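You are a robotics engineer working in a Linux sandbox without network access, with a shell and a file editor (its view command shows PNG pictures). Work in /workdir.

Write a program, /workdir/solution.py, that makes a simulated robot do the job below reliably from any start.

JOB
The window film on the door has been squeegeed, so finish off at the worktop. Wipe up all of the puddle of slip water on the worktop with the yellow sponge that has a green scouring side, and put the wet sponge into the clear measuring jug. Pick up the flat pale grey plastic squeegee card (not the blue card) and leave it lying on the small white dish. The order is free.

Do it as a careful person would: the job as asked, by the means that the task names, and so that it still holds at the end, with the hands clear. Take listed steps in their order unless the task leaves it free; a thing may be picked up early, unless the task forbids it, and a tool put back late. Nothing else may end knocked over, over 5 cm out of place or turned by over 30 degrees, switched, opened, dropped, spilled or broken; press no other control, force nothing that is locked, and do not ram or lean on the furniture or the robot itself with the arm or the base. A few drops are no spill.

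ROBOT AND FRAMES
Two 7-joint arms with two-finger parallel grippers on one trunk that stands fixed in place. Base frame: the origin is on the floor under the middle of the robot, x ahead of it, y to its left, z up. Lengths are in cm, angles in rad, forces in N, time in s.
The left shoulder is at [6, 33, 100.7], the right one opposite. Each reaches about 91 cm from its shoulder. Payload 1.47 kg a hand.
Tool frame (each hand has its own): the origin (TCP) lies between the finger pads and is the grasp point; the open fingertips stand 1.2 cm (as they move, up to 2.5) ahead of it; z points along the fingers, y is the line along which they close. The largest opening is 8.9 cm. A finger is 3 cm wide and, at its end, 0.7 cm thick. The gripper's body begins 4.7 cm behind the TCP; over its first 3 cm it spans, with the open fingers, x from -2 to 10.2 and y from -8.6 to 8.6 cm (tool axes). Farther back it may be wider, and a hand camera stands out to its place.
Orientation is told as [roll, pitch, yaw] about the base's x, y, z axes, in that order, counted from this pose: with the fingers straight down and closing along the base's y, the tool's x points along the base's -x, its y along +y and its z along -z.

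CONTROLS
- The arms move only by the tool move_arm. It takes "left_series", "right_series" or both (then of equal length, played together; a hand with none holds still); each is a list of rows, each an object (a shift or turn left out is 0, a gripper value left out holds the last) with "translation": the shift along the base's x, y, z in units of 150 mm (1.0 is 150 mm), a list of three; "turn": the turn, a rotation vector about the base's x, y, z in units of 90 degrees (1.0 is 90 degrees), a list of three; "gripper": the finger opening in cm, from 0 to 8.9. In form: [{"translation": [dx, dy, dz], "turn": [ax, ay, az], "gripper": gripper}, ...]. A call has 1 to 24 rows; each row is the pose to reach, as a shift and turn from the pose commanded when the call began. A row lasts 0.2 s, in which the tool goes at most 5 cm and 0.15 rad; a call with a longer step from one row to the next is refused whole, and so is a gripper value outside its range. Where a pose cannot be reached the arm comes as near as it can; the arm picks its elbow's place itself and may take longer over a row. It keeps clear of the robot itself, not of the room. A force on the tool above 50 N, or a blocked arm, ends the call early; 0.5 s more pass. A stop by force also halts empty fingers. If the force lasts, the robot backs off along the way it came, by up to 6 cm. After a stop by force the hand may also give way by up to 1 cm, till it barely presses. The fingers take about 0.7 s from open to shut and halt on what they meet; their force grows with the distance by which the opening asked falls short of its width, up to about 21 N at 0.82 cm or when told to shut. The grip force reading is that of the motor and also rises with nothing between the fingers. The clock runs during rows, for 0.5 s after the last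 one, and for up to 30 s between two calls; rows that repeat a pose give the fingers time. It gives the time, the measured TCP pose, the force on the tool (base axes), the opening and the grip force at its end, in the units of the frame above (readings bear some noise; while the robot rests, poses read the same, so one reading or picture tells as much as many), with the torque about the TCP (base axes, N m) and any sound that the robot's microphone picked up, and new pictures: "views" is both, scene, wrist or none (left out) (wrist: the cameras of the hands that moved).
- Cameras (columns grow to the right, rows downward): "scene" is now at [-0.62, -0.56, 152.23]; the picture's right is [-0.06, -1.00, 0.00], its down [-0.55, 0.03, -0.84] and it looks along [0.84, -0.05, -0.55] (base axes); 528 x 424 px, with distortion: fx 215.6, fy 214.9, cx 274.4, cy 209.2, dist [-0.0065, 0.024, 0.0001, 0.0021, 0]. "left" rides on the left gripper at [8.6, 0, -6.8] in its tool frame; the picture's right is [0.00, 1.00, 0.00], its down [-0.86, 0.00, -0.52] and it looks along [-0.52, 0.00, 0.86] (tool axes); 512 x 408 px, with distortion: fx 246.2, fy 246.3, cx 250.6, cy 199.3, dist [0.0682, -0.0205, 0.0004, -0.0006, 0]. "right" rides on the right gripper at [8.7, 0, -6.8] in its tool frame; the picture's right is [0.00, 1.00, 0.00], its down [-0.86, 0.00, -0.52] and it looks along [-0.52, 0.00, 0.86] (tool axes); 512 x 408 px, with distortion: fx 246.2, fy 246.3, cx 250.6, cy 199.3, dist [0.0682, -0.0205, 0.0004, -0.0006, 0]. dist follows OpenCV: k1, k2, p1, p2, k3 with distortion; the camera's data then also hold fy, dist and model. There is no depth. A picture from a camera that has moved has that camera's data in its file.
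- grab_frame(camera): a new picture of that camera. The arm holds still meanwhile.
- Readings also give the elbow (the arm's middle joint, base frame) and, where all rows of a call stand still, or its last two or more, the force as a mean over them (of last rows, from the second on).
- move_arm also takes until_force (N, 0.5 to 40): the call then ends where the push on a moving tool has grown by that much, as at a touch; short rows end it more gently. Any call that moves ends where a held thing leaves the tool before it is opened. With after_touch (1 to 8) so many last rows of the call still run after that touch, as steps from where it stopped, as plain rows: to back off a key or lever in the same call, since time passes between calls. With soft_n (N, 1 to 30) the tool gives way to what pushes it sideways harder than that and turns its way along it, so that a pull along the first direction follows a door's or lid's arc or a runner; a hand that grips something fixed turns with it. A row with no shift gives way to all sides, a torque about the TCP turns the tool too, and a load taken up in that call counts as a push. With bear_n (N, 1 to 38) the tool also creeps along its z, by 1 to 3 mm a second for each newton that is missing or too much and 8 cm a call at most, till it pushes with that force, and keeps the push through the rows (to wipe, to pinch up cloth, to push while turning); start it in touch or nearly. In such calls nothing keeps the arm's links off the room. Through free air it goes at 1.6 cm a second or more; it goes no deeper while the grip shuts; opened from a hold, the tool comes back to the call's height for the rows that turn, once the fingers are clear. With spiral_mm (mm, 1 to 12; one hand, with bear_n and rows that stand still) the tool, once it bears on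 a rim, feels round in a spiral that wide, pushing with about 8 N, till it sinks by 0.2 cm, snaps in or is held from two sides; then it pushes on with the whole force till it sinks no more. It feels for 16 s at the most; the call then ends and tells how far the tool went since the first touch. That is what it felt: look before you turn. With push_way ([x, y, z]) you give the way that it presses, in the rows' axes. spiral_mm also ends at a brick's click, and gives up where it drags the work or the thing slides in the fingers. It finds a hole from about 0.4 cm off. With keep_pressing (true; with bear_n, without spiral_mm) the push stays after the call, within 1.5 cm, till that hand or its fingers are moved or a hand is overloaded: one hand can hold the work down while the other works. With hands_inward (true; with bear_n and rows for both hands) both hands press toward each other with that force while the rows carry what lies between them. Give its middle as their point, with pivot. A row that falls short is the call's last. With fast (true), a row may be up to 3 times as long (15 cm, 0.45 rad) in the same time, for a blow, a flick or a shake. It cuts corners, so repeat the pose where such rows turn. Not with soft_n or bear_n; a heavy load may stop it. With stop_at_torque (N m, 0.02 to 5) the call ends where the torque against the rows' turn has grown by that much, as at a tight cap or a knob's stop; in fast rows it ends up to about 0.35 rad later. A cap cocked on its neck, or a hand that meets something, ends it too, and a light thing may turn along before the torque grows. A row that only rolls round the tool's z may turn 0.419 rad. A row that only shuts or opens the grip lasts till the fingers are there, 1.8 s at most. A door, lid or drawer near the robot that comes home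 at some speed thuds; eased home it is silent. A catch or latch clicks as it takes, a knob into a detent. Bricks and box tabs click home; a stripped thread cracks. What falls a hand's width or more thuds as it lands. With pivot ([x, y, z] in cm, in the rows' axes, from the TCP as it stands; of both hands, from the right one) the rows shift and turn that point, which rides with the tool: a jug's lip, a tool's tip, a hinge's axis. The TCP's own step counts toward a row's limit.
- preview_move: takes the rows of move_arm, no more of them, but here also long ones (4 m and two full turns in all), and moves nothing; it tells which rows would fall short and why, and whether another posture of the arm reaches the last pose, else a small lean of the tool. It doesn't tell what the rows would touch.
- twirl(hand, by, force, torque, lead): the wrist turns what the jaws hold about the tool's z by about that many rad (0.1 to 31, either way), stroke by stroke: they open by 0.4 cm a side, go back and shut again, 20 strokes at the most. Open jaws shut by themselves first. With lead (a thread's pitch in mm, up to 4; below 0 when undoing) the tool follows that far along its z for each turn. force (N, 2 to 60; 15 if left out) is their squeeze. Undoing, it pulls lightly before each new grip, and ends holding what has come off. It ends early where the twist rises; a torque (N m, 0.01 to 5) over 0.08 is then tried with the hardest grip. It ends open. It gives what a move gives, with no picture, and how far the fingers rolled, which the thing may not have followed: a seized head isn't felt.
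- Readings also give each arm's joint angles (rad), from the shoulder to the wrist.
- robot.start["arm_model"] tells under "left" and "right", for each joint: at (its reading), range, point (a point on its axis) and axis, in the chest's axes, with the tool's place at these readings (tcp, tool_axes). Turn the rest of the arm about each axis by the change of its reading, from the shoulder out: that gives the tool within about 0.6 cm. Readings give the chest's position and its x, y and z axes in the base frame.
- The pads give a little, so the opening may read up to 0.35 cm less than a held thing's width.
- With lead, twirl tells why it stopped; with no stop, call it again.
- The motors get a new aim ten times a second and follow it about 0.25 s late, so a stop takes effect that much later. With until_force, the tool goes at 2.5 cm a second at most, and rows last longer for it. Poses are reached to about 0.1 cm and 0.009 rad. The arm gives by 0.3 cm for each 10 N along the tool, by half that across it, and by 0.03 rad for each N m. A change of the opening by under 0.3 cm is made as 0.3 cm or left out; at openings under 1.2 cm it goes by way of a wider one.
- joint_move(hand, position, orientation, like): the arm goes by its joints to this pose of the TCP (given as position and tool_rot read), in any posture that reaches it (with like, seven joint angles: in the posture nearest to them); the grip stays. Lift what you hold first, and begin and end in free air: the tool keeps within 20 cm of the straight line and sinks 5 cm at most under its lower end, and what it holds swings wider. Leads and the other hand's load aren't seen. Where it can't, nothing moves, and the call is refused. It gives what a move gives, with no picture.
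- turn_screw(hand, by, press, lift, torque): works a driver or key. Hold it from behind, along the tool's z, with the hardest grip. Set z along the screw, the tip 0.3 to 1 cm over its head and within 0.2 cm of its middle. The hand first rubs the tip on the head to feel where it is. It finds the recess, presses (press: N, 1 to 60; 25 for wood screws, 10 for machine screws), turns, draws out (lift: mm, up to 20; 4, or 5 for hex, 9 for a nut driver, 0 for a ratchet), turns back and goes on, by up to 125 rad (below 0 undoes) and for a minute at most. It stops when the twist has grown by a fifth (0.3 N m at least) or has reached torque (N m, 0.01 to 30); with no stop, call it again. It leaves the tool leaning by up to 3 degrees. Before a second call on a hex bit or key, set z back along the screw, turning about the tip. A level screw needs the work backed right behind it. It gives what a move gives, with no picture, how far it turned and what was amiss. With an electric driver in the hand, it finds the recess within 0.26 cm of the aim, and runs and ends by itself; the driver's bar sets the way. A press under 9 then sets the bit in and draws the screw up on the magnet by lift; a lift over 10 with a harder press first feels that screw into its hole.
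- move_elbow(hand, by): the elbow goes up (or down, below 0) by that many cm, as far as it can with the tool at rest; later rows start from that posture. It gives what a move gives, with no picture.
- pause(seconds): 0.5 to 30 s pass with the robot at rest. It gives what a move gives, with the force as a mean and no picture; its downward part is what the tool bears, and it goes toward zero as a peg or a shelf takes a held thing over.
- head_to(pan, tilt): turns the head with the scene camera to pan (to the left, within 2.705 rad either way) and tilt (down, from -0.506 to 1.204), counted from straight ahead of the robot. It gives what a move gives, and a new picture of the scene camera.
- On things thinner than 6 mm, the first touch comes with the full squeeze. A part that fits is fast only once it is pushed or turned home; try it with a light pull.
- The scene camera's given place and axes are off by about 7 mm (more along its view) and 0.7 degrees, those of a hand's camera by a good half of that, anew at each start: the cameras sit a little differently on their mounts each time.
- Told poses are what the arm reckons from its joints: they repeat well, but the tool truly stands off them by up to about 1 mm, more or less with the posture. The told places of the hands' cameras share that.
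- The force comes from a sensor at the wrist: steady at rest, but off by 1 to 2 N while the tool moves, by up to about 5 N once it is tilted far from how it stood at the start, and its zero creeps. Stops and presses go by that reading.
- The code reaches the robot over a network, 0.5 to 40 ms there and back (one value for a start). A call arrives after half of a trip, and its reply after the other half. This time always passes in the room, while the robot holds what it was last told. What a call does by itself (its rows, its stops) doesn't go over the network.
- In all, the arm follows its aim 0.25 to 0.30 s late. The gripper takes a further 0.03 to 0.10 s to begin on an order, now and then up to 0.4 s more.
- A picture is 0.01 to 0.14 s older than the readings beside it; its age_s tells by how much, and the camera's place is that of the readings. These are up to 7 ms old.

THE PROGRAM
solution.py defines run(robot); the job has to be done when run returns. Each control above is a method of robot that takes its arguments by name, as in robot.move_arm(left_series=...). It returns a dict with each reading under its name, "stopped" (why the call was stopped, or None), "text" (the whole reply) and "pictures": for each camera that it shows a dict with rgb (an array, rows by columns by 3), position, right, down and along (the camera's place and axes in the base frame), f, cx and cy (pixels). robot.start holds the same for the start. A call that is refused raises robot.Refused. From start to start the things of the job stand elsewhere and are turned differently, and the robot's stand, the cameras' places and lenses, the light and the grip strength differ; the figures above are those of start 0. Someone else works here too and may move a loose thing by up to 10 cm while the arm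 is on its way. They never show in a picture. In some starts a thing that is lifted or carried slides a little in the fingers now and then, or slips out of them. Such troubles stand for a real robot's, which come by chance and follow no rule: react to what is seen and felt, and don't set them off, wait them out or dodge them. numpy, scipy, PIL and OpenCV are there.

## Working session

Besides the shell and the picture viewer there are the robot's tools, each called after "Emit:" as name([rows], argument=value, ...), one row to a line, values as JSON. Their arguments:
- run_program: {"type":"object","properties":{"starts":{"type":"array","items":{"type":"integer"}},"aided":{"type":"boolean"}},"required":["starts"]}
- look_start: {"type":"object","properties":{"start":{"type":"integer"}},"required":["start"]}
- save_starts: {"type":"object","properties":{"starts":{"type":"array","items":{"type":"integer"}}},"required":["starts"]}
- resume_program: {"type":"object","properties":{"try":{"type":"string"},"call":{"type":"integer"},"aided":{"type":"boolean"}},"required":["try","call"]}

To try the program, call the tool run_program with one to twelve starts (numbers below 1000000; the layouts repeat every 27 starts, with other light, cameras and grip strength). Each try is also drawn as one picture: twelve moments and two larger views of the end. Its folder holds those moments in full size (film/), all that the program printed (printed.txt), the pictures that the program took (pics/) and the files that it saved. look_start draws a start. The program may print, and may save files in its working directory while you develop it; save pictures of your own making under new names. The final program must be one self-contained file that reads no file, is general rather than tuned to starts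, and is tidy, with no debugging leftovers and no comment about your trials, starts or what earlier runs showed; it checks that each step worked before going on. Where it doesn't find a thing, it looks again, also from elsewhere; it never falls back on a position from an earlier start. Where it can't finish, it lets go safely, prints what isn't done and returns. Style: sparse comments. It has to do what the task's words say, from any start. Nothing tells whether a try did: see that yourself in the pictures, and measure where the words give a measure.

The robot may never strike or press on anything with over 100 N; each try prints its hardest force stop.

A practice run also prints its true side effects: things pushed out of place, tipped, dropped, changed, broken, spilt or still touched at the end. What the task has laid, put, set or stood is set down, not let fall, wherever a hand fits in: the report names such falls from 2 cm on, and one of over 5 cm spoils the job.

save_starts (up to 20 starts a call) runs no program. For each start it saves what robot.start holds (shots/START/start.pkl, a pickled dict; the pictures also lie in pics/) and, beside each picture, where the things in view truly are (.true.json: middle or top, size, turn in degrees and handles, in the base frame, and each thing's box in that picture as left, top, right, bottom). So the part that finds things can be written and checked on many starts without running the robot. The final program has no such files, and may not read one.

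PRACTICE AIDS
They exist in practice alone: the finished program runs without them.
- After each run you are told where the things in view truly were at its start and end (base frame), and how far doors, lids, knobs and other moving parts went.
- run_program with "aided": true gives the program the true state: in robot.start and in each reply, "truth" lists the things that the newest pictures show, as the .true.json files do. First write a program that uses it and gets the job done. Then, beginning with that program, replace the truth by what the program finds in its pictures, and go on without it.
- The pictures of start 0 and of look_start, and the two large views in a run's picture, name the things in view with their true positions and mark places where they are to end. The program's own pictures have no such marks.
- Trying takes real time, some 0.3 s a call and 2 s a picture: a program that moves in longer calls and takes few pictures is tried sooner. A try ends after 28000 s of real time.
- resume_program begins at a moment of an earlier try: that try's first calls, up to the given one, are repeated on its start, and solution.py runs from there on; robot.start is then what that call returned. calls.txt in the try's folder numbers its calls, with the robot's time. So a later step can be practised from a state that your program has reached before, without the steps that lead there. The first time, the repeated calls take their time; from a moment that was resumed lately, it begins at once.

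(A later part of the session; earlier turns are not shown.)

```bash
cd /workdir && cat src/p5_job.py
```

```text
class Job:
    def __init__(self, robot):
        self.robot = robot
        self.room = Room()
        self.things = self.room.things
        self.left, self.right = Arm(robot, "left", self.room), Arm(robot, "right", self.room)
        self.views = []
        self.puddle = None
        self.water = []

    # Finding and handling things

    def survey(self):
        latest = {}
        for arm in (self.left, self.right):
            arm.swing(arm.station)
            latest[arm.hand] = arm.look()
            self.views += [latest[arm.hand], arm.view(self.robot.start["pictures"][arm.hand])]
        self.room.find_edge(latest.values())
        for name, hand in (("sponge", "left"), ("jug", "left"), ("card", "right"), ("dish", "right")):
            self.sight(name, latest[hand])
        return True

    def sight(self, name, view, near=False, visible=0.85):
        """Tells whether the view shows the thing, and notes where."""
        if near:
            patch = Patch.around(self.things[name].xy, 11.5, 0.25, margin=7)
        else:
            patch = Patch((42, -72), (98, 66), 0.3) if name in ("card", "dish") else Patch((42, -36), (98, 70), 0.25)
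        patch.allowed &= self.room.inland(patch.xy) > 0
        thing = FINDERS[name](view, patch, visible)
        if thing.score > 0.55:
            self.room.note(name, thing)
        return thing.score > 0.55

    def locate(self, name, arm):
        """Looks at a thing from above: first where it was last seen, then all along the worktop."""
        looks = [(self.things[name].xy, swing) for swing in (0.0, 0.6, -0.6)] if name in self.things else []
        looks += [((x, arm.side * y), 0.0) for x, y in ((66, 25), (62, 0), (66, 48), (82, 25), (82, 48), (66, -15))]
        for xy, swing in looks:
            pose = arm.look_pose(xy, 38, swing)
            if pose is not None:
                arm.travel(pose)
                view = arm.look()
                if self.sight(name, view):
                    return view
        raise Trouble(f"the {name} is not to be seen")

    def lookout(self, arm, pose):
        """A pose near this one from which the camera sees past the held thing what lies under the hand."""
        gap = self.room.gauge()
        for shift in ((-5, 0, 0), (0, 7, 0), (0, -7, 0)) if arm.load else ():
            beside = pose[0] + posture(split_posture(pose[1])[0]) @ shift, pose[1]
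            if self.room.inland(arm.load.middle(beside)) > 4 and arm.clearance([beside], gap, arm.spheres(), 1.0) > 0:
                return beside
        return pose

    def approach(self, name, arm, choose, hover):
        """Hovers over the pose that `choose` gives for a thing, once a further look shows that it has not moved."""
        confirmed = False
        for _ in range(5):
            before, pose = self.things[name], choose()
            if pose is None:
                return None
            arm.travel(self.lookout(arm, raised(pose, hover)))
            if not self.sight(name, arm.look(), near=True, visible=0.35 if arm.load else 0.7) and not confirmed:
                self.locate(name, arm)
                confirmed = apart(before.xy, self.things[name].xy) < 1.0
                continue
            final = choose() if apart(before.xy, self.things[name].xy) < 1.2 else None
            if final and apart(pose[0], final[0]) < 2.5 and np.linalg.norm(turn_between(pose[1], final[1])) < 0.15:
                arm.straight(raised(final, hover))
                return final
        raise Trouble(f"the hand does not line up with the {name}")

    def set_down(self, arm, pose):
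        """Stands the held thing on the worktop."""
        arm.travel(raised(pose, 2.0))
        arm.straight(raised(pose, -0.2), step=0.2, touch=2.5)
        arm.release(min(arm.opening + 4.2, OPEN))
        arm.rise(5.0)
        arm.grip(OPEN)

    def free_spots(self, xy):
        """Dry places on the worktop, the nearest first."""
        spots = Patch((50, -56), (72, 46), 3.0).xy.reshape(-1, 2)
        spots = spots[self.room.inland(spots) > 7.5]
        for wet in self.water:
            spots = spots[spatial.cKDTree(wet).query(spots)[0] > 6]
        return sorted(spots, key=lambda spot: apart(spot, xy))

    def lay_aside(self, arm):
        gap, load = self.room.gauge(), arm.load
        for least, xy in product((2.0, 0.5), self.free_spots(load.middle(arm.pose))):
            turn = arm.outward(xy) - arm.outward(load.thing.xy)
            pose = load.pose(at(xy, load.thing.size[2] / 2), turned(turn * UP) @ load.level)
            if arm.clearance([raised(pose, 0.5), raised(pose, 3)], gap, arm.spheres(OPEN), least) > 0:
                return self.set_down(arm, pose)
        raise Trouble(f"there is no free spot for the {load.name}")

    # The card

    def card_grasp(self):
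        arm, card = self.right, self.things["card"]
        gap = self.room.gauge(ignore=("card", "dish") if card.lift > 1 else ("card",))
        rib = card.place(np.array([0, RIB_OFFSET, CARD_SIZE[2]]))
        for least, lean in product((0.5, 0.0), (0.0, 0.1, 0.2, 0.3)):
            choices = [posture(yaw, lean, arm.outward(rib)) for yaw in (card.yaw, card.yaw + np.pi)]
            poses = [(rib - fingertip(2.6) * axes[:, 2], axes) for axes in choices]
            for pose in sorted(poses, key=lambda pose: abs(arm.twist(pose)[0])):
                if arm.clearance([pose, raised(pose, 4.5)], gap, hand_shape(2.6), least) > 0:
                    return pose
        raise Trouble("the card cannot be reached")

    def take_card(self):
        arm = self.right
        grasp = self.approach("card", arm, self.card_grasp, 4.5)
        card = self.things["card"]
        may_lean = apart(card.xy, self.things["dish"].xy) < DISH_RADIUS + 6.5
        arm.grip(2.6)
        arm.straight(raised(grasp, 3.2 if may_lean else 1.2), step=0.5)
        if not arm.straight(raised(grasp, -0.8 - card.lift), step=0.1, touch=3.5):
            raise Trouble("the fingers did not touch the card")
        if not arm.pinch(RIB_WIDTH):
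            raise Trouble("the fingers missed the card's rib")
        card.lift += arm.pose[0][2] - grasp[0][2]
        arm.hold("card")
        arm.rise(max(DISH_HEIGHT + 2.2 - card.lift, 2.0), step=0.6)

    def dish_pose(self):
        """The pose in which the held card lies on the dish."""
        arm, dish = self.right, self.things["dish"]
        gap = self.room.gauge(ignore=("dish",))
        hinge = heading(arm.outward(dish.xy) - np.pi / 2)
        for lean, turn in product((0.0, 0.1, 0.2, 0.3, 0.4), (0.0, 0.6, -0.6, 1.4, -1.4)):
            axes = turned(lean * hinge) @ turned(turn * UP) @ arm.load.level
            pose = arm.load.pose(at(dish.xy, DISH_HEIGHT + CARD_SIZE[2] / 2 + 4 * lean), axes)
            if abs(arm.twist(pose)[0]) < 2.4 and arm.clearance([pose, raised(pose, 2.5)], gap, arm.spheres(), 0.5) > 0:
                return pose
        raise Trouble("the dish cannot be reached")

    def lay_card(self):
        arm = self.right
        pose = self.approach("dish", arm, self.dish_pose, 2.2)
        arm.straight(raised(pose, -1.5), step=0.12, touch=3)
        arm.release(2.5)
        arm.rise(4.0)
        arm.grip(OPEN)

    def card_is_on_dish(self):
        view = self.locate("card", self.right)
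        card = self.things["card"]
        if not self.sight("dish", view):
            uncovered = view.without(balls(card.body(0.5), 0.7))
            if "dish" not in self.things or not self.sight("dish", uncovered, near=True, visible=0.35):
                self.locate("dish", self.right)
        return apart(card.xy, self.things["dish"].xy) < 1.8

    def card_step(self):
        if self.right.load is None:
            if self.card_is_on_dish():
                return True
            self.take_card()
        self.lay_card()
        return False

    # The sponge

    def end_grasp(self, sponge, gap, least):
        """A grasp by the near end with the hand lying back, so that the sponge can go into the jug end first."""
        arm, (length, _, height) = self.left, sponge.size
        best_yaw = arm.outward(sponge.xy) + WIPING_SWING
        off = wrap(sponge.yaw - best_yaw, np.pi)
        yaw = best_yaw + off
        place = at(sponge.xy, 1.7 + height / 2) - (length / 2 - 1.5) * heading(yaw)
        pose = place, posture(yaw + np.pi, WIPING_LEAN, yaw)
        fits = abs(off) < 0.37 and arm.clearance([pose, raised(pose, 5)], gap, hand_shape(OPEN), least) > 0
        return pose if fits else None

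    def wiping_grasp(self):
        return self.end_grasp(self.things["sponge"], self.room.gauge(ignore=("sponge",)), 1.5)

    def fetching_grasp(self):
        """Any grasp across the sponge's middle, as upright as reach and room allow."""
        arm, sponge = self.left, self.things["sponge"]
        gap = self.room.gauge(ignore=("sponge",))
        wide = hand_shape(OPEN)
        sweep = np.vstack([hand_shape(sponge.size[1] - 1.2), wide])
        pitches, rolls = (0, 0.3, -0.3, 0.6, -0.6, 0.85, -0.85), (0, 0.15, -0.15, 0.3, -0.3)
        choices = []
        for flip, pitch, roll, skew in product((0.0, np.pi), pitches, rolls, (0, 0.3, -0.3)):
            yaw = sponge.yaw + flip + skew
            axes = turned(roll * heading(yaw)) @ posture(yaw + np.pi, pitch, yaw)
            lowest = (sweep[:, :3] @ axes[2] - sweep[:, 3]).min()
            pose = at(sponge.xy - 1.5 * axes[:2, 2], max(0.5 - lowest, sponge.size[2] - 1.5)), axes
            choices.append((abs(pitch) + 3 * abs(roll) + 3 * abs(skew) + 0.2 * abs(arm.twist(pose)[0]), pose))
        for least, (_, pose) in product((2.0, 0.7), sorted(choices, key=lambda choice: choice[0])):
            if abs(arm.twist(pose)[0]) < 2.6 and arm.clearance([pose, raised(pose, 4.5)], gap, wide, least) > 0:
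                return pose
        raise Trouble("the sponge cannot be reached")

    def close_on_sponge(self, grasp):
        arm = self.left
        if arm.straight(grasp, step=0.6, touch=4):
            raise Trouble("the fingers met something on their way down")
        arm.grip(0.77 * self.things["sponge"].size[1])
        if arm.squeeze < 1.5:
            raise Trouble("the fingers missed the sponge")
        arm.hold("sponge")
        arm.rise(2.0, step=0.7)

    def staging_pose(self):
        """The pose that sets the held sponge down where it can be taken by its end."""
        arm, load = self.left, self.left.load
        gap, spheres = self.room.gauge(), arm.spheres(OPEN)
        for least, xy, off in product((3.0, 1.8), self.free_spots(load.thing.xy), (0.0, -0.22, 0.22)):
            yaw = arm.outward(xy) + WIPING_SWING + off
            if self.end_grasp(Thing(xy, yaw, load.thing.size), gap, least) is None:
                continue
            short = wrap(yaw - bearing(load.level[:, 1]) - np.pi / 2, np.pi)
            for turn in (short, short - np.sign(short) * np.pi):
                pose = load.pose(at(xy, load.thing.size[2] / 2), turned(turn * UP) @ load.level)
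                if abs(arm.twist(pose)[0]) < 2.6 and arm.clearance([raised(pose, 1), raised(pose, 6)], gap, spheres, least) > 0:
                    return pose
        raise Trouble("there is no free spot for the sponge")

    def take_sponge(self):
        arm = self.left
        for _ in range(3):
            self.locate("sponge", arm)
            grasp = self.approach("sponge", arm, self.wiping_grasp, 5.0)
            if grasp is not None:
                return self.close_on_sponge(grasp)
            self.close_on_sponge(self.approach("sponge", arm, self.fetching_grasp, 4.5))
            self.set_down(arm, self.staging_pose())
        raise Trouble("the sponge could not be brought into place")

    # The puddle

    def find_puddle(self):
        """Searches the views so far, then looks along the worktop."""
        patch = Patch((42, -45), (96, 64), 0.25)
        for arm, y in ((None, 0), (self.right, 0), (self.left, 0), (self.right, -25), (self.left, 25)):
            pose = arm and arm.look_pose((68, y), 32)
            if pose:
                arm.travel(pose)
                self.views.append(arm.look())
                arm.retire()
            self.water = [wet for wet in self.room.water(self.views, patch)[:1] if len(wet) * patch.step ** 2 > 15]
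            if self.water:
                self.puddle = self.water[0].mean(axis=0)
                return True
        raise Trouble("the puddle is not to be seen")

    def wiping_pose(self, place, yaw):
        return self.left.load.pose(place, posture(yaw + np.pi, WIPING_LEAN, yaw))

    def strokes(self, wet):
        """Poses that take the sponge to and fro over a wet patch, from the side with the most room."""
        arm, (length, _, height) = self.left, self.left.load.thing.size
        gap, centre = self.room.gauge(), at(wet.mean(axis=0), height / 2)
        choices = []
        for off in (-0.1, 0.1, -0.3, 0.3, -0.8, -1.3):
            yaw = arm.outward(centre) + WIPING_SWING + off
            frame = turned(yaw * UP)
            along, across = ((wet - centre[:2]) @ frame[:2, :2]).T
            near, far = min(along.min() + length / 4, -1.5), max(along.max() - length / 4, 1.5)
            right, left = min(across.min() + 0.5, -2.5), max(across.max() - 0.5, 2.5)
            corners = [(near, left), (near, right), (0, right), (0, left), (far, left), (far, right), (0, right), (0, left)]
            poses = [self.wiping_pose(centre + frame @ [*corner, 0], yaw) for corner in corners]
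            free = arm.clearance([raised(pose, 0.5) for pose in poses], gap, arm.spheres(), 0.0)
            choices.append((min(free, 2.5) - 2 * off ** 2, poses))
            if free > 2.5:
                break
        free, poses = max(choices, key=lambda choice: choice[0])
        if free == -np.inf:
            raise Trouble("there is no room to wipe")
        return poses

    def wipe(self, wet):
        arm, poses = self.left, self.strokes(wet)
        arm.travel(raised(poses[0], 2.0))
        arm.straight(raised(poses[0], -0.35), step=0.15, touch=4)
        sink = np.clip(arm.pose[0][2] - poses[0][0][2] - 0.2, -0.45, 0.3)
        corners = [raised(pose, sink) for pose in poses * 3]
        arm.follow([pose for a, b in zip([arm.pose] + corners, corners) for pose in arm.blend(a, b, 1.0)])
        arm.rise(2.5, step=0.7)

    def water_left(self):
        """The wet patches that both cameras still see where the puddle was."""
        self.left.travel(self.left.look_pose(self.puddle, 38) or self.left.station)
        hand = placed(self.left.spheres(), self.left.pose)
        views = [self.left.look(), self.right.look().without(hand)]
        self.right.travel(self.right.look_pose(self.puddle + [10, -16], 30) or raised(self.right.station, -8))
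        views.append(self.right.look().without(hand))
        self.right.retire()
        found = self.room.water(views, Patch.around(self.puddle, 16, 0.2))
        return [wet for wet in found if apart(wet.mean(axis=0), self.puddle) < 11]

    def puddle_step(self):
        if self.left.load is None:
            self.locate("jug", self.left)
            self.take_sponge()
        for wet in self.water:
            self.wipe(wet)
        self.water = self.water_left()
        return not self.water

    # The jug

    def reach_down(self, hover, gap):
        """How far the hand can sink from a pose over the jug and still let the sponge go."""
        spheres = self.left.spheres(self.left.load.thing.size[1] + 0.4)
        depths = np.arange(0, 16, 0.25)
        free = np.minimum.accumulate(gap(np.array([placed(spheres, raised(hover, -depth)) for depth in depths])))
        return depths[free > 0.35].max(initial=0)

    def jug_pose(self):
        """A pose over the jug from which the sponge goes deep into it, end first."""
        arm, jug, gap = self.left, self.things["jug"], self.room.gauge()
        for enough, lean, swing in product((8, 6), (0.5, 0.6, 0.7, 0.8), (-0.55, 0.55, -1.0, 1.0, -1.5, 1.5)):
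            yaw = arm.outward(jug.xy) + swing
            hover = arm.load.pose(at(jug.xy, JUG_HEIGHT + 7.0), posture(yaw, lean, yaw))
            depth = self.reach_down(hover, gap)
            if depth > enough and arm.clearance([hover, raised(hover, -depth)], gap, arm.spheres(), 0.0) > 0:
                return hover
        raise Trouble("the jug cannot be reached")

    def hover_over_jug(self):
        """Holds the sponge over the jug, once the rim is seen under it or two looks from afar agree."""
        arm, last = self.left, None
        for _ in range(4):
            self.locate("jug", arm)
            xy, hover = self.things["jug"].xy, self.jug_pose()
            arm.travel(hover)
            if last is not None and apart(last, xy) < 1.0 or apart(find_rim(arm.look(), xy), xy) < 1.0:
                return hover
            last = xy
        raise Trouble("the hand does not line up with the jug")

    def put_in_jug(self):
        arm, hover = self.left, self.hover_over_jug()
        if arm.straight(raised(hover, -self.reach_down(hover, self.room.gauge())), step=0.5, touch=2.5):
            if arm.load.middle(arm.pose)[2] > TOP + JUG_HEIGHT:
                raise Trouble("the sponge caught on the jug")
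            arm.rise(0.7)
        arm.release(arm.load.thing.size[1] + 0.4)
        arm.straight(hover)
        arm.grip(OPEN)

    def sponge_is_in_jug(self):
        view = self.locate("jug", self.left)
        patch = Patch.around(self.things["jug"].xy, JUG_FOOT, 0.2)
        return is_sponge(view.plan(patch, 5.0))[patch.allowed].mean() > 0.15

    def jug_step(self):
        if self.left.load is None:
            if self.sponge_is_in_jug():
                return True
            self.take_sponge()
        self.put_in_jug()
        return False

    # The whole job

    def back_off(self, arm):
        """Goes up and clear after a mishap; an empty hand opens."""
        height = arm.pose[0][2] - TOP
        in_jug = "jug" in self.things and apart(arm.pose[0], self.things["jug"].xy) < JUG_RIM + 1
        clear = JUG_HEIGHT + 8 if in_jug else 6 if arm.load else 9
        if arm.load is None and height < 7:
            arm.grip(min(arm.opening + 1.5, OPEN))
        if height < clear - 0.5:
            arm.rise(clear - height)
        if arm.load is None:
            arm.grip(OPEN)

    def clear_away(self, arm):
        if arm.load is not None:
            self.lay_aside(arm)
        arm.retire()
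        return True

    def persist(self, step, arm, tries):
        """Repeats a step until it tells that it is done; after every second mishap it starts afresh."""
        mishaps = 0
        for _ in range(tries):
            try:
                if step():
                    return True
            except (Trouble, self.robot.Refused) as trouble:
                print(f"Trying again: {trouble}.")
                mishaps += 1
                with suppress(Trouble, self.robot.Refused):
                    self.back_off(arm)
                    if mishaps % 2 == 0:
                        self.clear_away(arm)
        return False

    def work(self):
        """Does the job and returns what is left undone."""
        left, right = self.left, self.right
        if not self.persist(self.survey, left, 2):
            return ["the worktop could not be looked over"]
        found = self.persist(self.find_puddle, left, 2)
        laid = self.persist(self.card_step, right, 9)
        self.persist(lambda: self.clear_away(right), right, 3)
        wiped = found and self.persist(self.puddle_step, left, 9)
        stowed = self.persist(self.jug_step, left, 9)
        clear = self.persist(lambda: self.clear_away(left), left, 3)
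        laid = laid and self.persist(self.card_step, right, 5)
        clear = self.persist(lambda: self.clear_away(right), right, 3) and clear
        results = {"the card is not on the dish": laid, "the puddle is not all wiped up": wiped,
                   "the sponge is not in the jug": stowed, "a hand is not clear": clear}
        return [failing for failing, done in results.items() if not done]


def run(robot):
    undone = Job(robot).work()
    print(f"Not done: {'; '.join(undone)}." if undone else "Done.")
```

```bash
cd /workdir && cat src/p0_geometry.py src/p1_view.py src/p3_room.py
```

```text
"""Lay the grey card on the dish, wipe up the puddle and put the sponge into the jug.

Lengths are in cm and angles in rad, in the robot's base frame.
"""
import copy
from contextlib import suppress
from dataclasses import dataclass, replace
from itertools import product

import cv2
import numpy as np
from scipy import ndimage, spatial, stats
from scipy.spatial.transform import Rotation

TOP = 91.0
CARD_SIZE, RIB_OFFSET, RIB_WIDTH = (10.0, 7.2, 0.3), 1.0, 0.8
DISH_RADIUS, DISH_HEIGHT = 5.5, 2.4
SPONGE_SIZE = (9.0, 6.0, 3.2)
JUG_RIM, JUG_FOOT, JUG_HEIGHT, JUG_HANDLE = 6.0, 4.9, 14.5, 10.2

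UP = np.array([0.0, 0.0, 1.0])
FINGERS_DOWN = np.diag([-1.0, 1.0, -1.0])
LENS = np.array([8.6, 0.0, -6.8])
OPEN = 8.9
# The wiping hand lies back and points off to the left, since a straight wrist would flip over.
WIPING_LEAN, WIPING_SWING = 0.91, 0.8


class Trouble(Exception):
    """A step did not work out; it may be tried again."""


def heading(angle):
    return np.array([np.cos(angle), np.sin(angle), 0.0])


def bearing(vector):
    return np.arctan2(vector[1], vector[0])


def wrap(angle, period=2 * np.pi):
    return (angle + period / 2) % period - period / 2


def at(xy, height=0.0):
    return np.array([xy[0], xy[1], TOP + height])


def apart(a, b):
    return float(np.hypot(a[0] - b[0], a[1] - b[1]))


def turned(vector):
    return Rotation.from_rotvec(vector).as_matrix()


def turn_between(start, end):
    return Rotation.from_matrix(end @ start.T).as_rotvec()


def box(size, spacing=1.0):
    """Points that fill a box around the origin."""
    sides = [np.linspace(-side / 2, side / 2, int(np.ceil(side / spacing)) + 1) for side in size]
    return np.stack(np.meshgrid(*sides), -1).reshape(-1, 3)


def balls(points, radius):
    return np.column_stack([points, np.full(len(points), radius)])


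def posture(yaw, lean=0.0, towards=0.0):
    """Tool axes: the hand turned by yaw, then its fingers tipped by lean to point towards a bearing."""
    return turned(lean * heading(towards - np.pi / 2)) @ turned(yaw * UP) @ FINGERS_DOWN


def split_posture(axes):
    """The yaw of the tool and the rotation vector that tips it."""
    hinge = np.cross(-UP, axes[:, 2])
    sine = np.linalg.norm(hinge)
    tip = hinge * np.arctan2(sine, -axes[2, 2]) / max(sine, 1e-9)
    return bearing(-(turned(-tip) @ axes)[:, 0]), tip


def fingertip(opening):
    """How far the fingertips stand ahead of the grasp point."""
    return float(np.interp(opening, [3.0, 4.5, 6.0, 7.5, OPEN], [2.5, 2.36, 2.15, 1.74, 1.2]))


def hand_shape(opening):
    """Spheres (x, y, z, radius in the tool frame) that cover fingers, linkage, body, camera and wrist."""
    half, tip = opening / 2, fingertip(opening)
    linkage = np.linspace([half + 0.9, tip - 4.9], [5.2 + 0.28 * opening, -5.4], 4)
    side = [[x, half + 0.35, z, 0.45] for x in (-1, 0, 1) for z in np.linspace(tip - 0.45, tip - 4, 4)]
    side += [[x, y, z, 0.9] for x in (-0.9, 0.9) for y, z in linkage]
    side += [[0, 4.6, -7.0, 2.0], [0, 1.7, -6.7, 2.0], [8.7, 0.8, -8.1, 2.3]]
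    side += [[0, 1.4, z, 3.8] for z in (-10.5, -13.5, -16.5)]
    middle = [[5.3, 0, -9.5, 1.8], [-4.4, 0, -9.3, 1.9], [-4.4, 0, -11.3, 1.9], [0, 0, -20, 4.5], [0, 0, -25, 5.0]]
    return np.vstack([side, np.array(side) * [1, -1, 1, 1], middle])


def placed(spheres, pose):
    return np.column_stack([pose[0] + spheres[:, :3] @ pose[1].T, spheres[:, 3]])


def raised(pose, height):
    return pose[0] + height * UP, pose[1]


class Chain:
    """Kinematics of one arm."""

    def __init__(self, start, hand):
        model = start["arm_model"][hand]
        chest = np.array(start["chest axes"], float).T
        origin = np.array(start["chest position"], float)
        self.zero = np.array(model["at"])
        self.low, self.high = np.array(model["range"]).T
        self.points = np.array(model["point"]) @ chest.T + origin
        axes = np.array(model["axis"]) @ chest.T
        self.axes = axes / np.linalg.norm(axes, axis=1)[:, None]
        self.tcp = chest @ np.array(model["tcp"]) + origin
        self.tool = Rotation.from_matrix(chest @ np.array(model["tool_axes"]).T).as_matrix()
        self.shoulder = self.points[0]

    def forward(self, joints):
        frame, shift = np.eye(3), np.zeros(3)
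        points, axes = [], []
        for point, axis, turn in zip(self.points, self.axes, turned(self.axes * (joints - self.zero)[:, None])):
            points.append(frame @ point + shift)
            axes.append(frame @ axis)
            shift = shift + frame @ (point - turn @ point)
            frame = frame @ turn
        return frame @ self.tcp + shift, frame @ self.tool, np.array(points), np.array(axes)

    def solve(self, place, axes):
        """The joint angles for a pose with the elbow up, or None."""
        joints = np.array([bearing(place - self.shoulder) * self.axes[0, 2], 0.4, 0, 1.7, 0, 1.2, 0.0])
        _, now, _, hinges = self.forward(joints)
        joints[6] = np.clip(wrap(split_posture(axes)[0] - split_posture(now)[0]) * hinges[6, 2], -2.9, 2.9)
        return self.track(joints, place, axes, pull=np.array([0, 0, 2, 0, 0.5, 0, 0]), spare=0.15)

    def track(self, joints, place, axes, pull=np.zeros(7), spare=0.05):
        """The nearest joint angles for a pose, which is how the arm follows a path; None if there are none."""
        low, high = self.low + spare, self.high - spare
        low[3] = 0.45 + spare * 4 / 3
        for _ in range(40):
            tcp, now, points, hinges = self.forward(joints)
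            error = np.r_[place - tcp, 30 * turn_between(now, axes)]
            slope = np.vstack([np.cross(hinges, tcp - points).T, 30 * hinges.T, np.diag(pull)])
            step = np.linalg.solve(slope.T @ slope + np.eye(7), slope.T @ np.r_[error, -pull * joints])
            if np.abs(step).max() < 0.005:
                break
            joints = np.clip(joints + step * min(1.0, 0.4 / np.abs(step).max()), low, high)
        return joints if np.linalg.norm(error) < 0.3 else None

    def sway(self, joints):
        """How far the elbow stands out of the upright plane through shoulder and wrist."""
        elbow, wrist = self.forward(joints)[2][[3, 5]] - self.shoulder
        return abs(elbow @ heading(bearing(wrist) + np.pi / 2))

    def forearm(self, joints):
        points = self.forward(joints)[2]
        return balls(np.linspace(points[3], points[5], 8), 6.0)


class Patch:
    """A level grid of places over the worktop, of which the allowed ones are searched."""

    def __init__(self, low, high, step):
        sides = [np.arange(a, b + step / 2, step) for a, b in zip(low, high)]
        self.step = step
        self.xy = np.stack(np.meshgrid(*sides, indexing="ij"), -1)
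        self.allowed = np.ones(self.xy.shape[:2], bool)

    @classmethod
    def around(cls, xy, reach, step, margin=0.0):
        patch = cls(xy - reach - margin, xy + reach + margin, step)
        patch.allowed = np.linalg.norm(patch.xy - xy, axis=-1) <= reach
        return patch

    def lifted(self, height):
        return np.dstack([self.xy, np.full(self.xy.shape[:2], TOP + height)])

    def best(self, scores):
        index = np.unravel_index(np.where(self.allowed, scores, -1).argmax(), scores.shape)
        return self.xy[index], float(scores[index])


class View:
    """A picture whose colours are told against the wood: how pale, how green and how light."""

    def __init__(self, picture):
        self.origin = np.array(picture["position"], float)
        self.axes = np.array([picture[key] for key in ("right", "down", "along")], float)
        self.focus = picture["f"], picture.get("fy", picture["f"])
        self.middle = picture["cx"], picture["cy"]
        self.distortion = picture.get("dist", [0.0] * 5)
        logs = np.log(cv2.GaussianBlur(np.asarray(picture["rgb"], np.float32), (0, 0), 0.7) + 5)
        shown = self.sample(logs, Patch((52, -70), (95, 65), 1.0).lifted(0)).reshape(-1, 3)
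        shown = shown[np.isfinite(shown[:, 0])]
        if len(shown) < 50:
            shown = logs.reshape(-1, 3)
        warmth = shown[:, 0] - shown[:, 2]
        wood = np.median(shown[np.abs(warmth - np.percentile(warmth, 70)) < 0.2], axis=0)
        red, green, blue = np.moveaxis(logs - wood, -1, 0)
        self.tones = np.dstack([blue - red, green - 0.58 * red - 0.42 * blue, green])

    def project(self, places):
        x, y, z = np.moveaxis((places - self.origin) @ self.axes.T, -1, 0)
        x, y = x / np.maximum(z, 0.01), y / np.maximum(z, 0.01)
        k1, k2, p1, p2, k3 = self.distortion
        r2 = np.minimum(x * x + y * y, 3.0)
        gain = 1 + r2 * (k1 + r2 * (k2 + r2 * k3))
        column = self.focus[0] * (x * gain + 2 * p1 * x * y + p2 * (r2 + 2 * x * x)) + self.middle[0]
        row = self.focus[1] * (y * gain + 2 * p2 * x * y + p1 * (r2 + 2 * y * y)) + self.middle[1]
        return [np.where(r2 < 3.0, value, -9).astype(np.float32) for value in (column, row)]

    def sample(self, image, places):
        """The image's values at a two-dimensional array of places; NaN outside the picture."""
        return cv2.remap(image, *self.project(places), cv2.INTER_LINEAR, borderValue=[np.nan] * 4)

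    def plan(self, patch, height=0.0):
        return self.sample(self.tones, patch.lifted(height))

    def without(self, spheres):
        """The same view with what lies behind these spheres (x, y, z, radius) left blank."""
        mask = np.zeros(self.tones.shape[:2], np.uint8)
        depths = (spheres[:, :3] - self.origin) @ self.axes[2]
        for column, row, radius, depth in zip(*self.project(spheres[:, :3]), spheres[:, 3], depths):
            if depth > 2 * radius and column != -9:
                cv2.circle(mask, (round(column), round(row)), round(1.2 * self.focus[0] * radius / depth), 1, -1)
        view = copy.copy(self)
        view.tones = np.where(mask[..., None], np.nan, self.tones).astype(np.float32)
        return view

    def mount_error(self, place, axes):
        """How far the hand's camera sits off its told place (camera axes), judged by the open fingers."""
        def outline(grow):
            inner, outer = OPEN / 2 - grow, OPEN / 2 + 0.65 + grow
            corners = [[-1.4, inner, -2], [-1.4, inner, 1.1], [1.4, inner, 1.1 + grow],
                       [1.4, outer, 1.1 + grow], [1.4, outer, -1]]
            line = np.vstack([np.linspace(a, b, 8)[1:-1] for a, b in zip(corners, corners[1:])])
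            return place + np.vstack([line, line * [1, -1, 1]]) @ axes.T

        error = np.zeros(3)
        for step, spread in ((0.18, 0.14), (0.03, 0.07)):
            trials = error + np.mgrid[-8:9, -8:9, -8:9].reshape(3, -1).T * step
            beside, on = (self.sample(self.tones, outline(g) - trials[:, None])[..., 2] for g in (spread, -spread))
            contrast = np.tanh(np.nan_to_num(beside - on)).mean(axis=1)
            error = trials[contrast.argmax()]
        return self.axes @ error if contrast.max() > 0.2 else np.zeros(3)


class Room:
    """What stands on the worktop: the things of the job by their shapes, the rest as columns."""
    LEVELS = np.arange(0.75, 34, 1.5)

    def __init__(self):
        self.patch = Patch((33, -78), (108, 84), 1.5)
        self.solid = np.ones((len(self.LEVELS),) + self.patch.xy.shape[:2], bool)
        self.things = {}
        self.edge = None

    def carve(self, view):
        """Whatever lies in front of bare wood or flat cloth is free."""
        pale, green = view.tones[..., 0], view.tones[..., 1]
        flat = ((pale < 0.36) & (np.abs(green) < 0.12)) | ((pale > 1.15) & between(green, 0.1, 0.3))
        flat = ndimage.binary_erosion(flat).astype(np.float32)
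        for solid, level in zip(self.solid, self.LEVELS):
            solid &= ~(view.sample(flat, self.patch.lifted(level)) > 0.9)

    def find_edge(self, views):
        patch = Patch((33, -50), (62, 50), 0.5)
        wood = np.any([view.plan(patch)[..., 0] < 0.3 for view in views], axis=0)
        first = patch.xy[ndimage.binary_opening(wood, iterations=2).argmax(axis=0), 0, 0]
        self.edge = stats.siegelslopes(first, patch.xy[0, :, 1])[:2]

    def inland(self, xy):
        return xy[..., 0] - np.polyval(self.edge, xy[..., 1])

    def note(self, name, thing):
        self.things[name] = thing
        distance = spatial.cKDTree(self.shape(name)[:, :2]).query(self.patch.xy)[0]
        self.solid[:, distance < 2.0] = False

    def shape(self, name):
        thing = self.things[name]
        if name == "jug":
            wall = [np.linspace(JUG_FOOT * heading(angle), JUG_RIM * heading(angle) + JUG_HEIGHT * UP, 20)
                    for angle in np.arange(0, 2 * np.pi, 0.1)]
            handle = box((JUG_HANDLE - JUG_RIM, 2.0, 10.0)) + [(JUG_HANDLE + JUG_RIM) / 2, 0, 8.0]
            spout = box((1.0, 2.0, 1.0)) + [-JUG_RIM - 0.7, 0, JUG_HEIGHT - 0.5]
            return thing.place(np.vstack(wall + [handle, spout]))
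        points = thing.body()
        if name == "dish":
            return points[np.linalg.norm(points[:, :2] - thing.xy, axis=1) <= DISH_RADIUS + 0.1]
        return points

    def water(self, views, patch):
        """The wet patches that the views show on the bare worktop."""
        bare = self.inland(patch.xy) > 1.0
        for name in self.things:
            views = [view.without(balls(self.shape(name), 0.8)) for view in views]
        if "jug" in self.things:
            bare &= np.linalg.norm(patch.xy - self.things["jug"].xy, axis=-1) > JUG_RIM + 1
        return find_water(views, patch, bare)

    def gauge(self, ignore=()):
        """A function that tells the free space around spheres (x, y, z, radius), the worktop counting less."""
        standing = np.logical_and.accumulate(self.solid) & (self.inland(self.patch.xy) > 2.0)
        standing = ndimage.binary_dilation(ndimage.binary_opening(standing, np.ones((1, 2, 2))))
        tall = self.LEVELS > 18
        standing[tall] = ndimage.binary_dilation(standing[tall], np.ones((1, 3, 3)))
        cloud = [self.patch.lifted(level + 0.5)[here] for level, here in zip(self.LEVELS, standing)]
        tree = spatial.cKDTree(np.vstack(cloud + [self.shape(name) for name in self.things if name not in ignore]))

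        def gap(spheres):
            around = tree.query(spheres[..., :3], distance_upper_bound=16)[0]
            return (np.minimum(around, spheres[..., 2] - TOP + 2.5) - spheres[..., 3]).min(axis=-1)
        return gap
```

```bash
cd /workdir && cat src/p2_find.py
```

```text
@dataclass
class Thing:
    """Where a thing lies: the middle of its underside, and its yaw along its long side or the jug's handle."""
    xy: np.ndarray
    yaw: float
    size: tuple
    score: float = 0.0
    lift: float = 0.0

    def place(self, points):
        return at(self.xy, self.lift) + points @ turned(self.yaw * UP).T

    def body(self, inset=0.0):
        return self.place(box(np.maximum(np.array(self.size) - 2 * inset, 0)) + self.size[2] / 2 * UP)


def best(things):
    return max(things, key=lambda thing: thing.score)


def between(values, low, high):
    return (values > low) & (values < high)


def is_grey(tones):
    return between(tones[..., 0], 0.5, 1.05) & (np.abs(tones[..., 1]) < 0.13) & (tones[..., 2] > -0.3)


def is_white(tones):
    return is_grey(tones) & (tones[..., 2] > -0.1)


def is_sponge(tones):
    return (tones[..., 1] > 0.11) & (tones[..., 0] < 0.45 + 2 * tones[..., 1])


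def edge_field(plan, step, faint, blur=0.16):
    """Edge directions as doubled angles; edges much stronger than `faint` all count alike."""
    smooth = cv2.GaussianBlur(plan, (0, 0), blur / step)
    slopes = np.nan_to_num(np.gradient(smooth, step, axis=0) + 1j * np.gradient(smooth, step, axis=1))
    weights = np.array([1.0, 2.0, 0.7])
    return (slopes ** 2) @ weights / (np.abs(slopes) ** 2 @ weights + faint ** 2)


def face(size, yaw, step, is_round):
    """Kernels for the outline and the inside of a disc or a rectangle."""
    reach = np.ceil(np.hypot(*size[:2]) / 2 / step) + 2
    x, y = np.mgrid[-reach:reach + 1, -reach:reach + 1] * step
    spot = (x + 1j * y) * np.exp(-1j * yaw)
    if is_round:
        out, normal = np.abs(spot) - size[0] / 2, np.exp(2j * np.angle(spot))
    else:
        along, across = np.abs(spot.real) - size[0] / 2, np.abs(spot.imag) - size[1] / 2
        out, normal = np.maximum(along, across), np.where(along > across, 1, -1)
    line, inside = np.exp(-(out / max(0.7 * step, 0.12)) ** 2), out < -0.3
    return line * normal * np.exp(2j * yaw) / line.sum(), inside / inside.sum()


def slide(image, kernel):
    return cv2.filter2D(image.astype(np.float32), -1, kernel.astype(np.float32), borderType=cv2.BORDER_CONSTANT)


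def outline_match(edges, outline, visible):
    """The share of an outline that lies on edges running its way; only `visible` of it has to be in sight."""
    along = slide(edges.real, outline.real) + slide(edges.imag, outline.imag)
    return np.maximum(along, 0) / np.maximum(slide(edges != 0, np.abs(outline)), visible)


def find_face(view, patch, visible, size, colour, lift=0.0, is_round=False):
    """The best place for a thing with a level top face of this size and colour."""
    def search(patch, yaws):
        plan = view.plan(patch, lift + size[2])
        edges, paint, seen = edge_field(plan, patch.step, 0.15), colour(plan), np.isfinite(plan[..., 0])
        found = []
        for yaw in [0.0] if is_round else yaws:
            outline, inside = face(size, yaw, patch.step, is_round)
            filled = slide(paint, inside) / np.maximum(slide(seen, inside), visible ** 3)
            xy, score = patch.best(outline_match(edges, outline, visible) * filled)
            found.append(Thing(xy, yaw, size, score, lift))
        return best(found)

    rough = search(patch, np.radians(np.arange(0, 180, 7.5)))
    return search(Patch.around(rough.xy, 1.0, 0.1, margin=7), rough.yaw + np.radians(np.arange(-6, 7, 1.5)))


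def find_dish(view, patch, visible):
    size = 2 * DISH_RADIUS, 2 * DISH_RADIUS, DISH_HEIGHT - 0.1
    return find_face(view, patch, visible, size, is_white, is_round=True)


def find_card(view, patch, visible):
    """The card on the worktop or on the dish, its yaw turned so that the rib lies to its left."""
    card = best(find_face(view, patch, visible, CARD_SIZE, is_grey, lift) for lift in (0.0, DISH_HEIGHT))

    def relief(side):
        along, across = np.meshgrid(np.r_[-4.4:-3.3:0.2, 3.4:4.5:0.2], side * RIB_OFFSET + np.linspace(-0.8, 0.8, 17))
        light = view.sample(view.tones, card.place(np.dstack([along, across, np.full(along.shape, 0.5)])))[..., 2]
        return np.abs(np.diff(np.median(np.nan_to_num(light), axis=1), 2)).sum()

    return card if relief(1) > relief(-1) else replace(card, yaw=card.yaw + np.pi)


def find_sponge(view, patch, visible):
    length, width, height = SPONGE_SIZE
    flat = find_face(view, patch, visible, SPONGE_SIZE, is_sponge)
    if flat.score > 0.8:
        return flat
    return best([flat] + [find_face(view, patch, visible, size, is_sponge)
                          for size in ((length, height, width), (width, height, length))])


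def ring_match(view, patch, radius, height, visible, blur=0.16):
    outline, _ = face((2 * radius, 2 * radius), 0.0, patch.step, True)
    return outline_match(edge_field(view.plan(patch, height), patch.step, 0.08, blur), outline, visible)


def find_rim(view, xy):
    """The middle of the jug's rim, seen from just above it and past the held sponge."""
    patch = Patch.around(xy, 11.5, 0.1, margin=7)
    return patch.best(ring_match(view, patch, JUG_RIM - 0.12, JUG_HEIGHT - 0.1, 0.5, blur=0.08))[0]


def find_jug(view, patch, visible):
    """The clear jug shows as two faint rings, rim and floor, and its handle as a paler bar."""
    def search(patch):
        rim = ring_match(view, patch, JUG_RIM - 0.15, JUG_HEIGHT - 0.1, visible)
        floor = ring_match(view, patch, JUG_FOOT - 0.1, 0.5, visible)
        return patch.best(rim ** 0.6 * np.maximum(floor, 0.15) ** 0.4)

    xy, score = search(Patch.around(search(patch)[0], 1.0, 0.1, margin=7))
    yaws = np.radians(np.arange(0, 360, 5))
    bar = np.linspace([JUG_RIM + 1.2, 0, JUG_HEIGHT - 2.2], [JUG_HANDLE - 1, 0, JUG_HEIGHT - 2.2], 8)

    def paleness(side):
        places = [at(xy) + (bar + [0, side, 0]) @ turned(yaw * UP).T for yaw in yaws]
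        return view.sample(view.tones, np.array(places))[..., 0]

    contrast = sum(np.clip(np.nan_to_num(paleness(0) - paleness(side)), -0.1, 0.2) for side in (1.8, -1.8))
    return Thing(xy, yaws[contrast.mean(axis=1).argmax()], (2 * JUG_RIM, 2 * JUG_RIM, JUG_HEIGHT), score)


def find_water(views, patch, bare):
    """The places of the wet patches on the bare part of a patch, the largest first.

    Water pales the wood a little, with a sharp shore, in every view; glare does so in one view only.
    """
    def cells(length):
        return max(1, round(length / patch.step))

    plans = np.array([view.plan(patch)[..., 0] for view in views])
    pale = cv2.GaussianBlur(np.fmin.reduce(plans), (0, 0), 0.2 / patch.step)
    bare = bare & (np.isfinite(plans).sum(axis=0) > 1)
    bare = bare & ndimage.binary_erosion(pale < 0.45, iterations=cells(0.8), border_value=1)
    shade = np.clip(np.where(bare, pale, 0) * 200 + 128, 0, 255).astype(np.uint8)
    excess = (shade - cv2.medianBlur(shade, 2 * cells(10) + 1).astype(float)) / 200
    labels, count = ndimage.label(ndimage.binary_opening(excess > 0.1, iterations=cells(0.4)))
    found = []
    for wet in (labels == label for label in range(1, count + 1)):
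        shore = ndimage.binary_dilation(wet, iterations=cells(0.8)) & ~wet
        brink = wet & ~ndimage.binary_erosion(wet, iterations=cells(0.8))
        contrast = np.median(excess[brink]) - np.median(excess[shore])
        if wet.sum() * patch.step ** 2 > 1.0 and bare[shore].mean() > 0.7 and contrast > 0.09:
            found.append(patch.xy[wet])
    return sorted(found, key=len, reverse=True)


FINDERS = {"card": find_card, "dish": find_dish, "sponge": find_sponge, "jug": find_jug}
```

```bash
cd /workdir && ls runs | tr '\n' ' ' | fold -w 200; echo; cat rep.py; cat lg.sh; cat hov.py; cat mont.py; cat dev.py
```

```text
003_start3 004_start3 005_start3 006_start3 007_start3 008_start3 009_start3 010_start27 010_start28 010_start29 010_start30 010_start31 010_start32 010_start33 010_start34 010_start35 011_start36 011
_start37 011_start38 011_start39 011_start40 011_start41 011_start42 011_start43 011_start44 012_start45 012_start46 012_start47 012_start48 012_start49 012_start50 012_start51 012_start52 012_start53
 013_start57 014_start54 014_start55 014_start56 014_start58 014_start59 014_start60 014_start61 014_start62 014_start63 015_start55 015_start60 015_start64 015_start65 015_start66 015_start67 015_sta
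rt68 015_start69 015_start70 015_start71 015_start72 015_start73 016_start66 016_start70 016_start71 017_start58 017_start66 018_start58 018_start66 019_start58 019_start66 020_start64 020_start65 020
_start66 020_start69 020_start70 020_start71 020_start73 021_start65 021_start73 022_start65 022_start69 022_start73 023_start74 023_start75 023_start76 023_start77 023_start78 023_start79 023_start80
 023_start81 023_start82 023_start83 023_start84 023_start85 024_start58 024_start64 024_start66 024_start71 025_start58 025_start66 025_start71 
import sys,glob,re,os
import numpy as np
for d in sorted(glob.glob(f'/workdir/runs/{sys.argv[1]}_start*'),key=lambda s:int(s.split('start')[1])):
    L=open(d+'/dbg.txt').read().split('\n'); P=open(d+'/printed.txt').read().strip().split('\n')
    t=[l for l in L if l.startswith('[')][-1][:12]
    J3=max(abs(float(m.split(',')[2])) for l in L for m in re.findall(r' q \[([^]]*)\]',l))
    n=lambda k:sum(k in l for l in L)
    ev=[]; last={}; held=set()
    for l in L:
        c=l[1:4].strip()
        if 'take_card ->' in l: held.add('card')
        if re.search(r' move_arm left .* o [345]\.',l): held.add('sponge')
        for nm,v in re.findall(r'(sponge|jug|card|dish)\[([-0-9., ]+)\]',l):
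            v=np.array([float(x) for x in v.split(',')])
            if nm in last and nm not in held and np.linalg.norm(v[:2]-last[nm][:2])>0.8: ev.append(f'{c}:{nm} moved {np.linalg.norm(v[:2]-last[nm][:2]):.1f}')
            last[nm]=v
        if 'RAISED' in l and (not ev or not ev[-1].startswith(c+':!')): ev.append(c+':!'+l.split('RAISED')[1][10:70].rstrip("')"))
        if 'heard' in l: ev.append(c+':'+l.split('heard')[1][:40])
    print(os.path.basename(d)[9:],P[-1][:80],t,f"fetch{n('staging_pose')} wipe{n('] wipe ')} elb{n('move_elbow')} J3={J3}",'|','; '.join(ev[:int(sys.argv[2]) if len(sys.argv)>2 else 8]))
#!/bin/bash
# lg.sh run from to : compact log between call numbers
awk -v a=$2 -v b=$3 '{n=substr($0,2,3)+0; if(n>=a&&n<=b)print}' runs/$1/dbg.txt | sed -E 's/ q \[[^]]*\]//; s/\([0-9.]+s\)$//; s/measuring //; s/plastic //; s/key //; s/ +/ /g; s/stopped in row/row/; s/\((left|right) hand\)//; s/the force on the tool changed.*/touch/; s/^\[ ?([0-9]+) [0-9.]+\]/\1/; s/move_arm //; s/grab_frame/pic/' | grep -v -E "${4:- plan \[}" | cut -c1-170
import glob,re,numpy as np,geo,dev,os
S={}; exec(dev.build(),S); globals().update({k:v for k,v in S.items() if not k.startswith('__')})
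camR=np.array([[0,1,0],[-0.857,0,-0.515],[-0.515,0,0.857]])
def shots(d):
    fs=[f for f in sorted(glob.glob(d+'/pics/*.png')) if not os.path.basename(f).startswith('000')]
    st={}; out=[]; i=0
    for l in open(d+'/dbg.txt'):
        m=re.search(r'(move_arm|joint_move|move_elbow) (left|right) \d+ \[([^]]*)\] F .* o ([0-9.]+) ',l)
        if m: st[m[2]]=(np.array(eval(m[3])),float(m[4]))
        m=re.search(r'grab_frame (left|right)',l)
        if m:
            tr={n:np.array(eval(v)) for n,v in re.findall(r'(sponge|jug|card|dish)\[([-0-9., ]+)\]',l)}
            out.append(dict(f=fs[i][:-4],hand=m[1],tcp=st[m[1]][0],o=st[m[1]][1],tr=tr,call=int(l[1:4]))); i+=1
    return out
_err={}
def view(s,first):
    v=View(geo.load(s['f'])); k=first['f']
    if k not in _err:
        w=View(geo.load(k)); R=w.axes.T@camR; _err[k]=w.mount_error(first['tcp'],R)
    R=v.axes.T@camR; v.origin=v.origin+_err[k]@v.axes
    return v,(s['tcp'],R)
def dish_set(runs):
    for d in runs:
        sh=[s for s in shots(d) if s['hand']=='right']; n=0
        for s in sh:
            if s['o']<1 and s['tcp'][2]<100 and 'dish' in s['tr'] and s['tr']['dish'][2]>90 and n<3:
                v,pose=view(s,sh[0]); n+=1
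                mid=(s['tr']['card']-pose[0])@pose[1]; mid[2]=2.62
                sp=np.vstack([hand_shape(0.8),balls(box((9,6.2,0))+mid,0.5)])
                yield d[-11:],s,v.without(placed(sp,pose))
def jug_set(runs):
    for d in runs:
        sh=[s for s in shots(d) if s['hand']=='left']; n=0
        for s in sh:
            if 4<s['o']<5.5 and 113<s['tcp'][2]<117 and n<8:
                v,pose=view(s,sh[0]); n+=1
                mid=(s['tr']['sponge']-pose[0])@pose[1]
                pts=box((8,5,2.2))@turned(np.array([0,-1,0])*(np.pi/2-WIPING_LEAN)).T
                yield d[-11:],s,v.without(placed(np.vstack([hand_shape(4.7),balls(pts+mid,0.5)]),pose))
RUNS=sorted(glob.glob('/workdir/runs/01[345]_start*'))
import cv2,numpy as np,sys
def mont(files,out,cols=3,scale=1.0,labels=None):
    ims=[cv2.imread(f) if isinstance(f,str) else f for f in files]
    h=max(i.shape[0] for i in ims);w=max(i.shape[1] for i in ims)
    rows=(len(ims)+cols-1)//cols
    M=np.zeros((rows*h,cols*w,3),np.uint8)
    for k,i in enumerate(ims):
        i=i.copy()
        if labels: cv2.putText(i,str(labels[k]),(4,16),0,0.55,(0,255,255),2)
        M[k//cols*h:k//cols*h+i.shape[0],k%cols*w:k%cols*w+i.shape[1]]=i
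    if scale!=1: M=cv2.resize(M,None,fx=scale,fy=scale,interpolation=cv2.INTER_CUBIC if scale>1 else cv2.INTER_AREA)
    cv2.imwrite(out,M)
if __name__=='__main__':
    mont(sys.argv[4:],sys.argv[1],int(sys.argv[2]),float(sys.argv[3]),[f.split('/')[-1][:-4] for f in sys.argv[4:]])
import glob
def build(parts=None):
    return ''.join(open(f).read() for f in sorted(glob.glob('/workdir/src/p*.py')) if parts is None or int(f.split('/p')[-1][0]) in parts)
```

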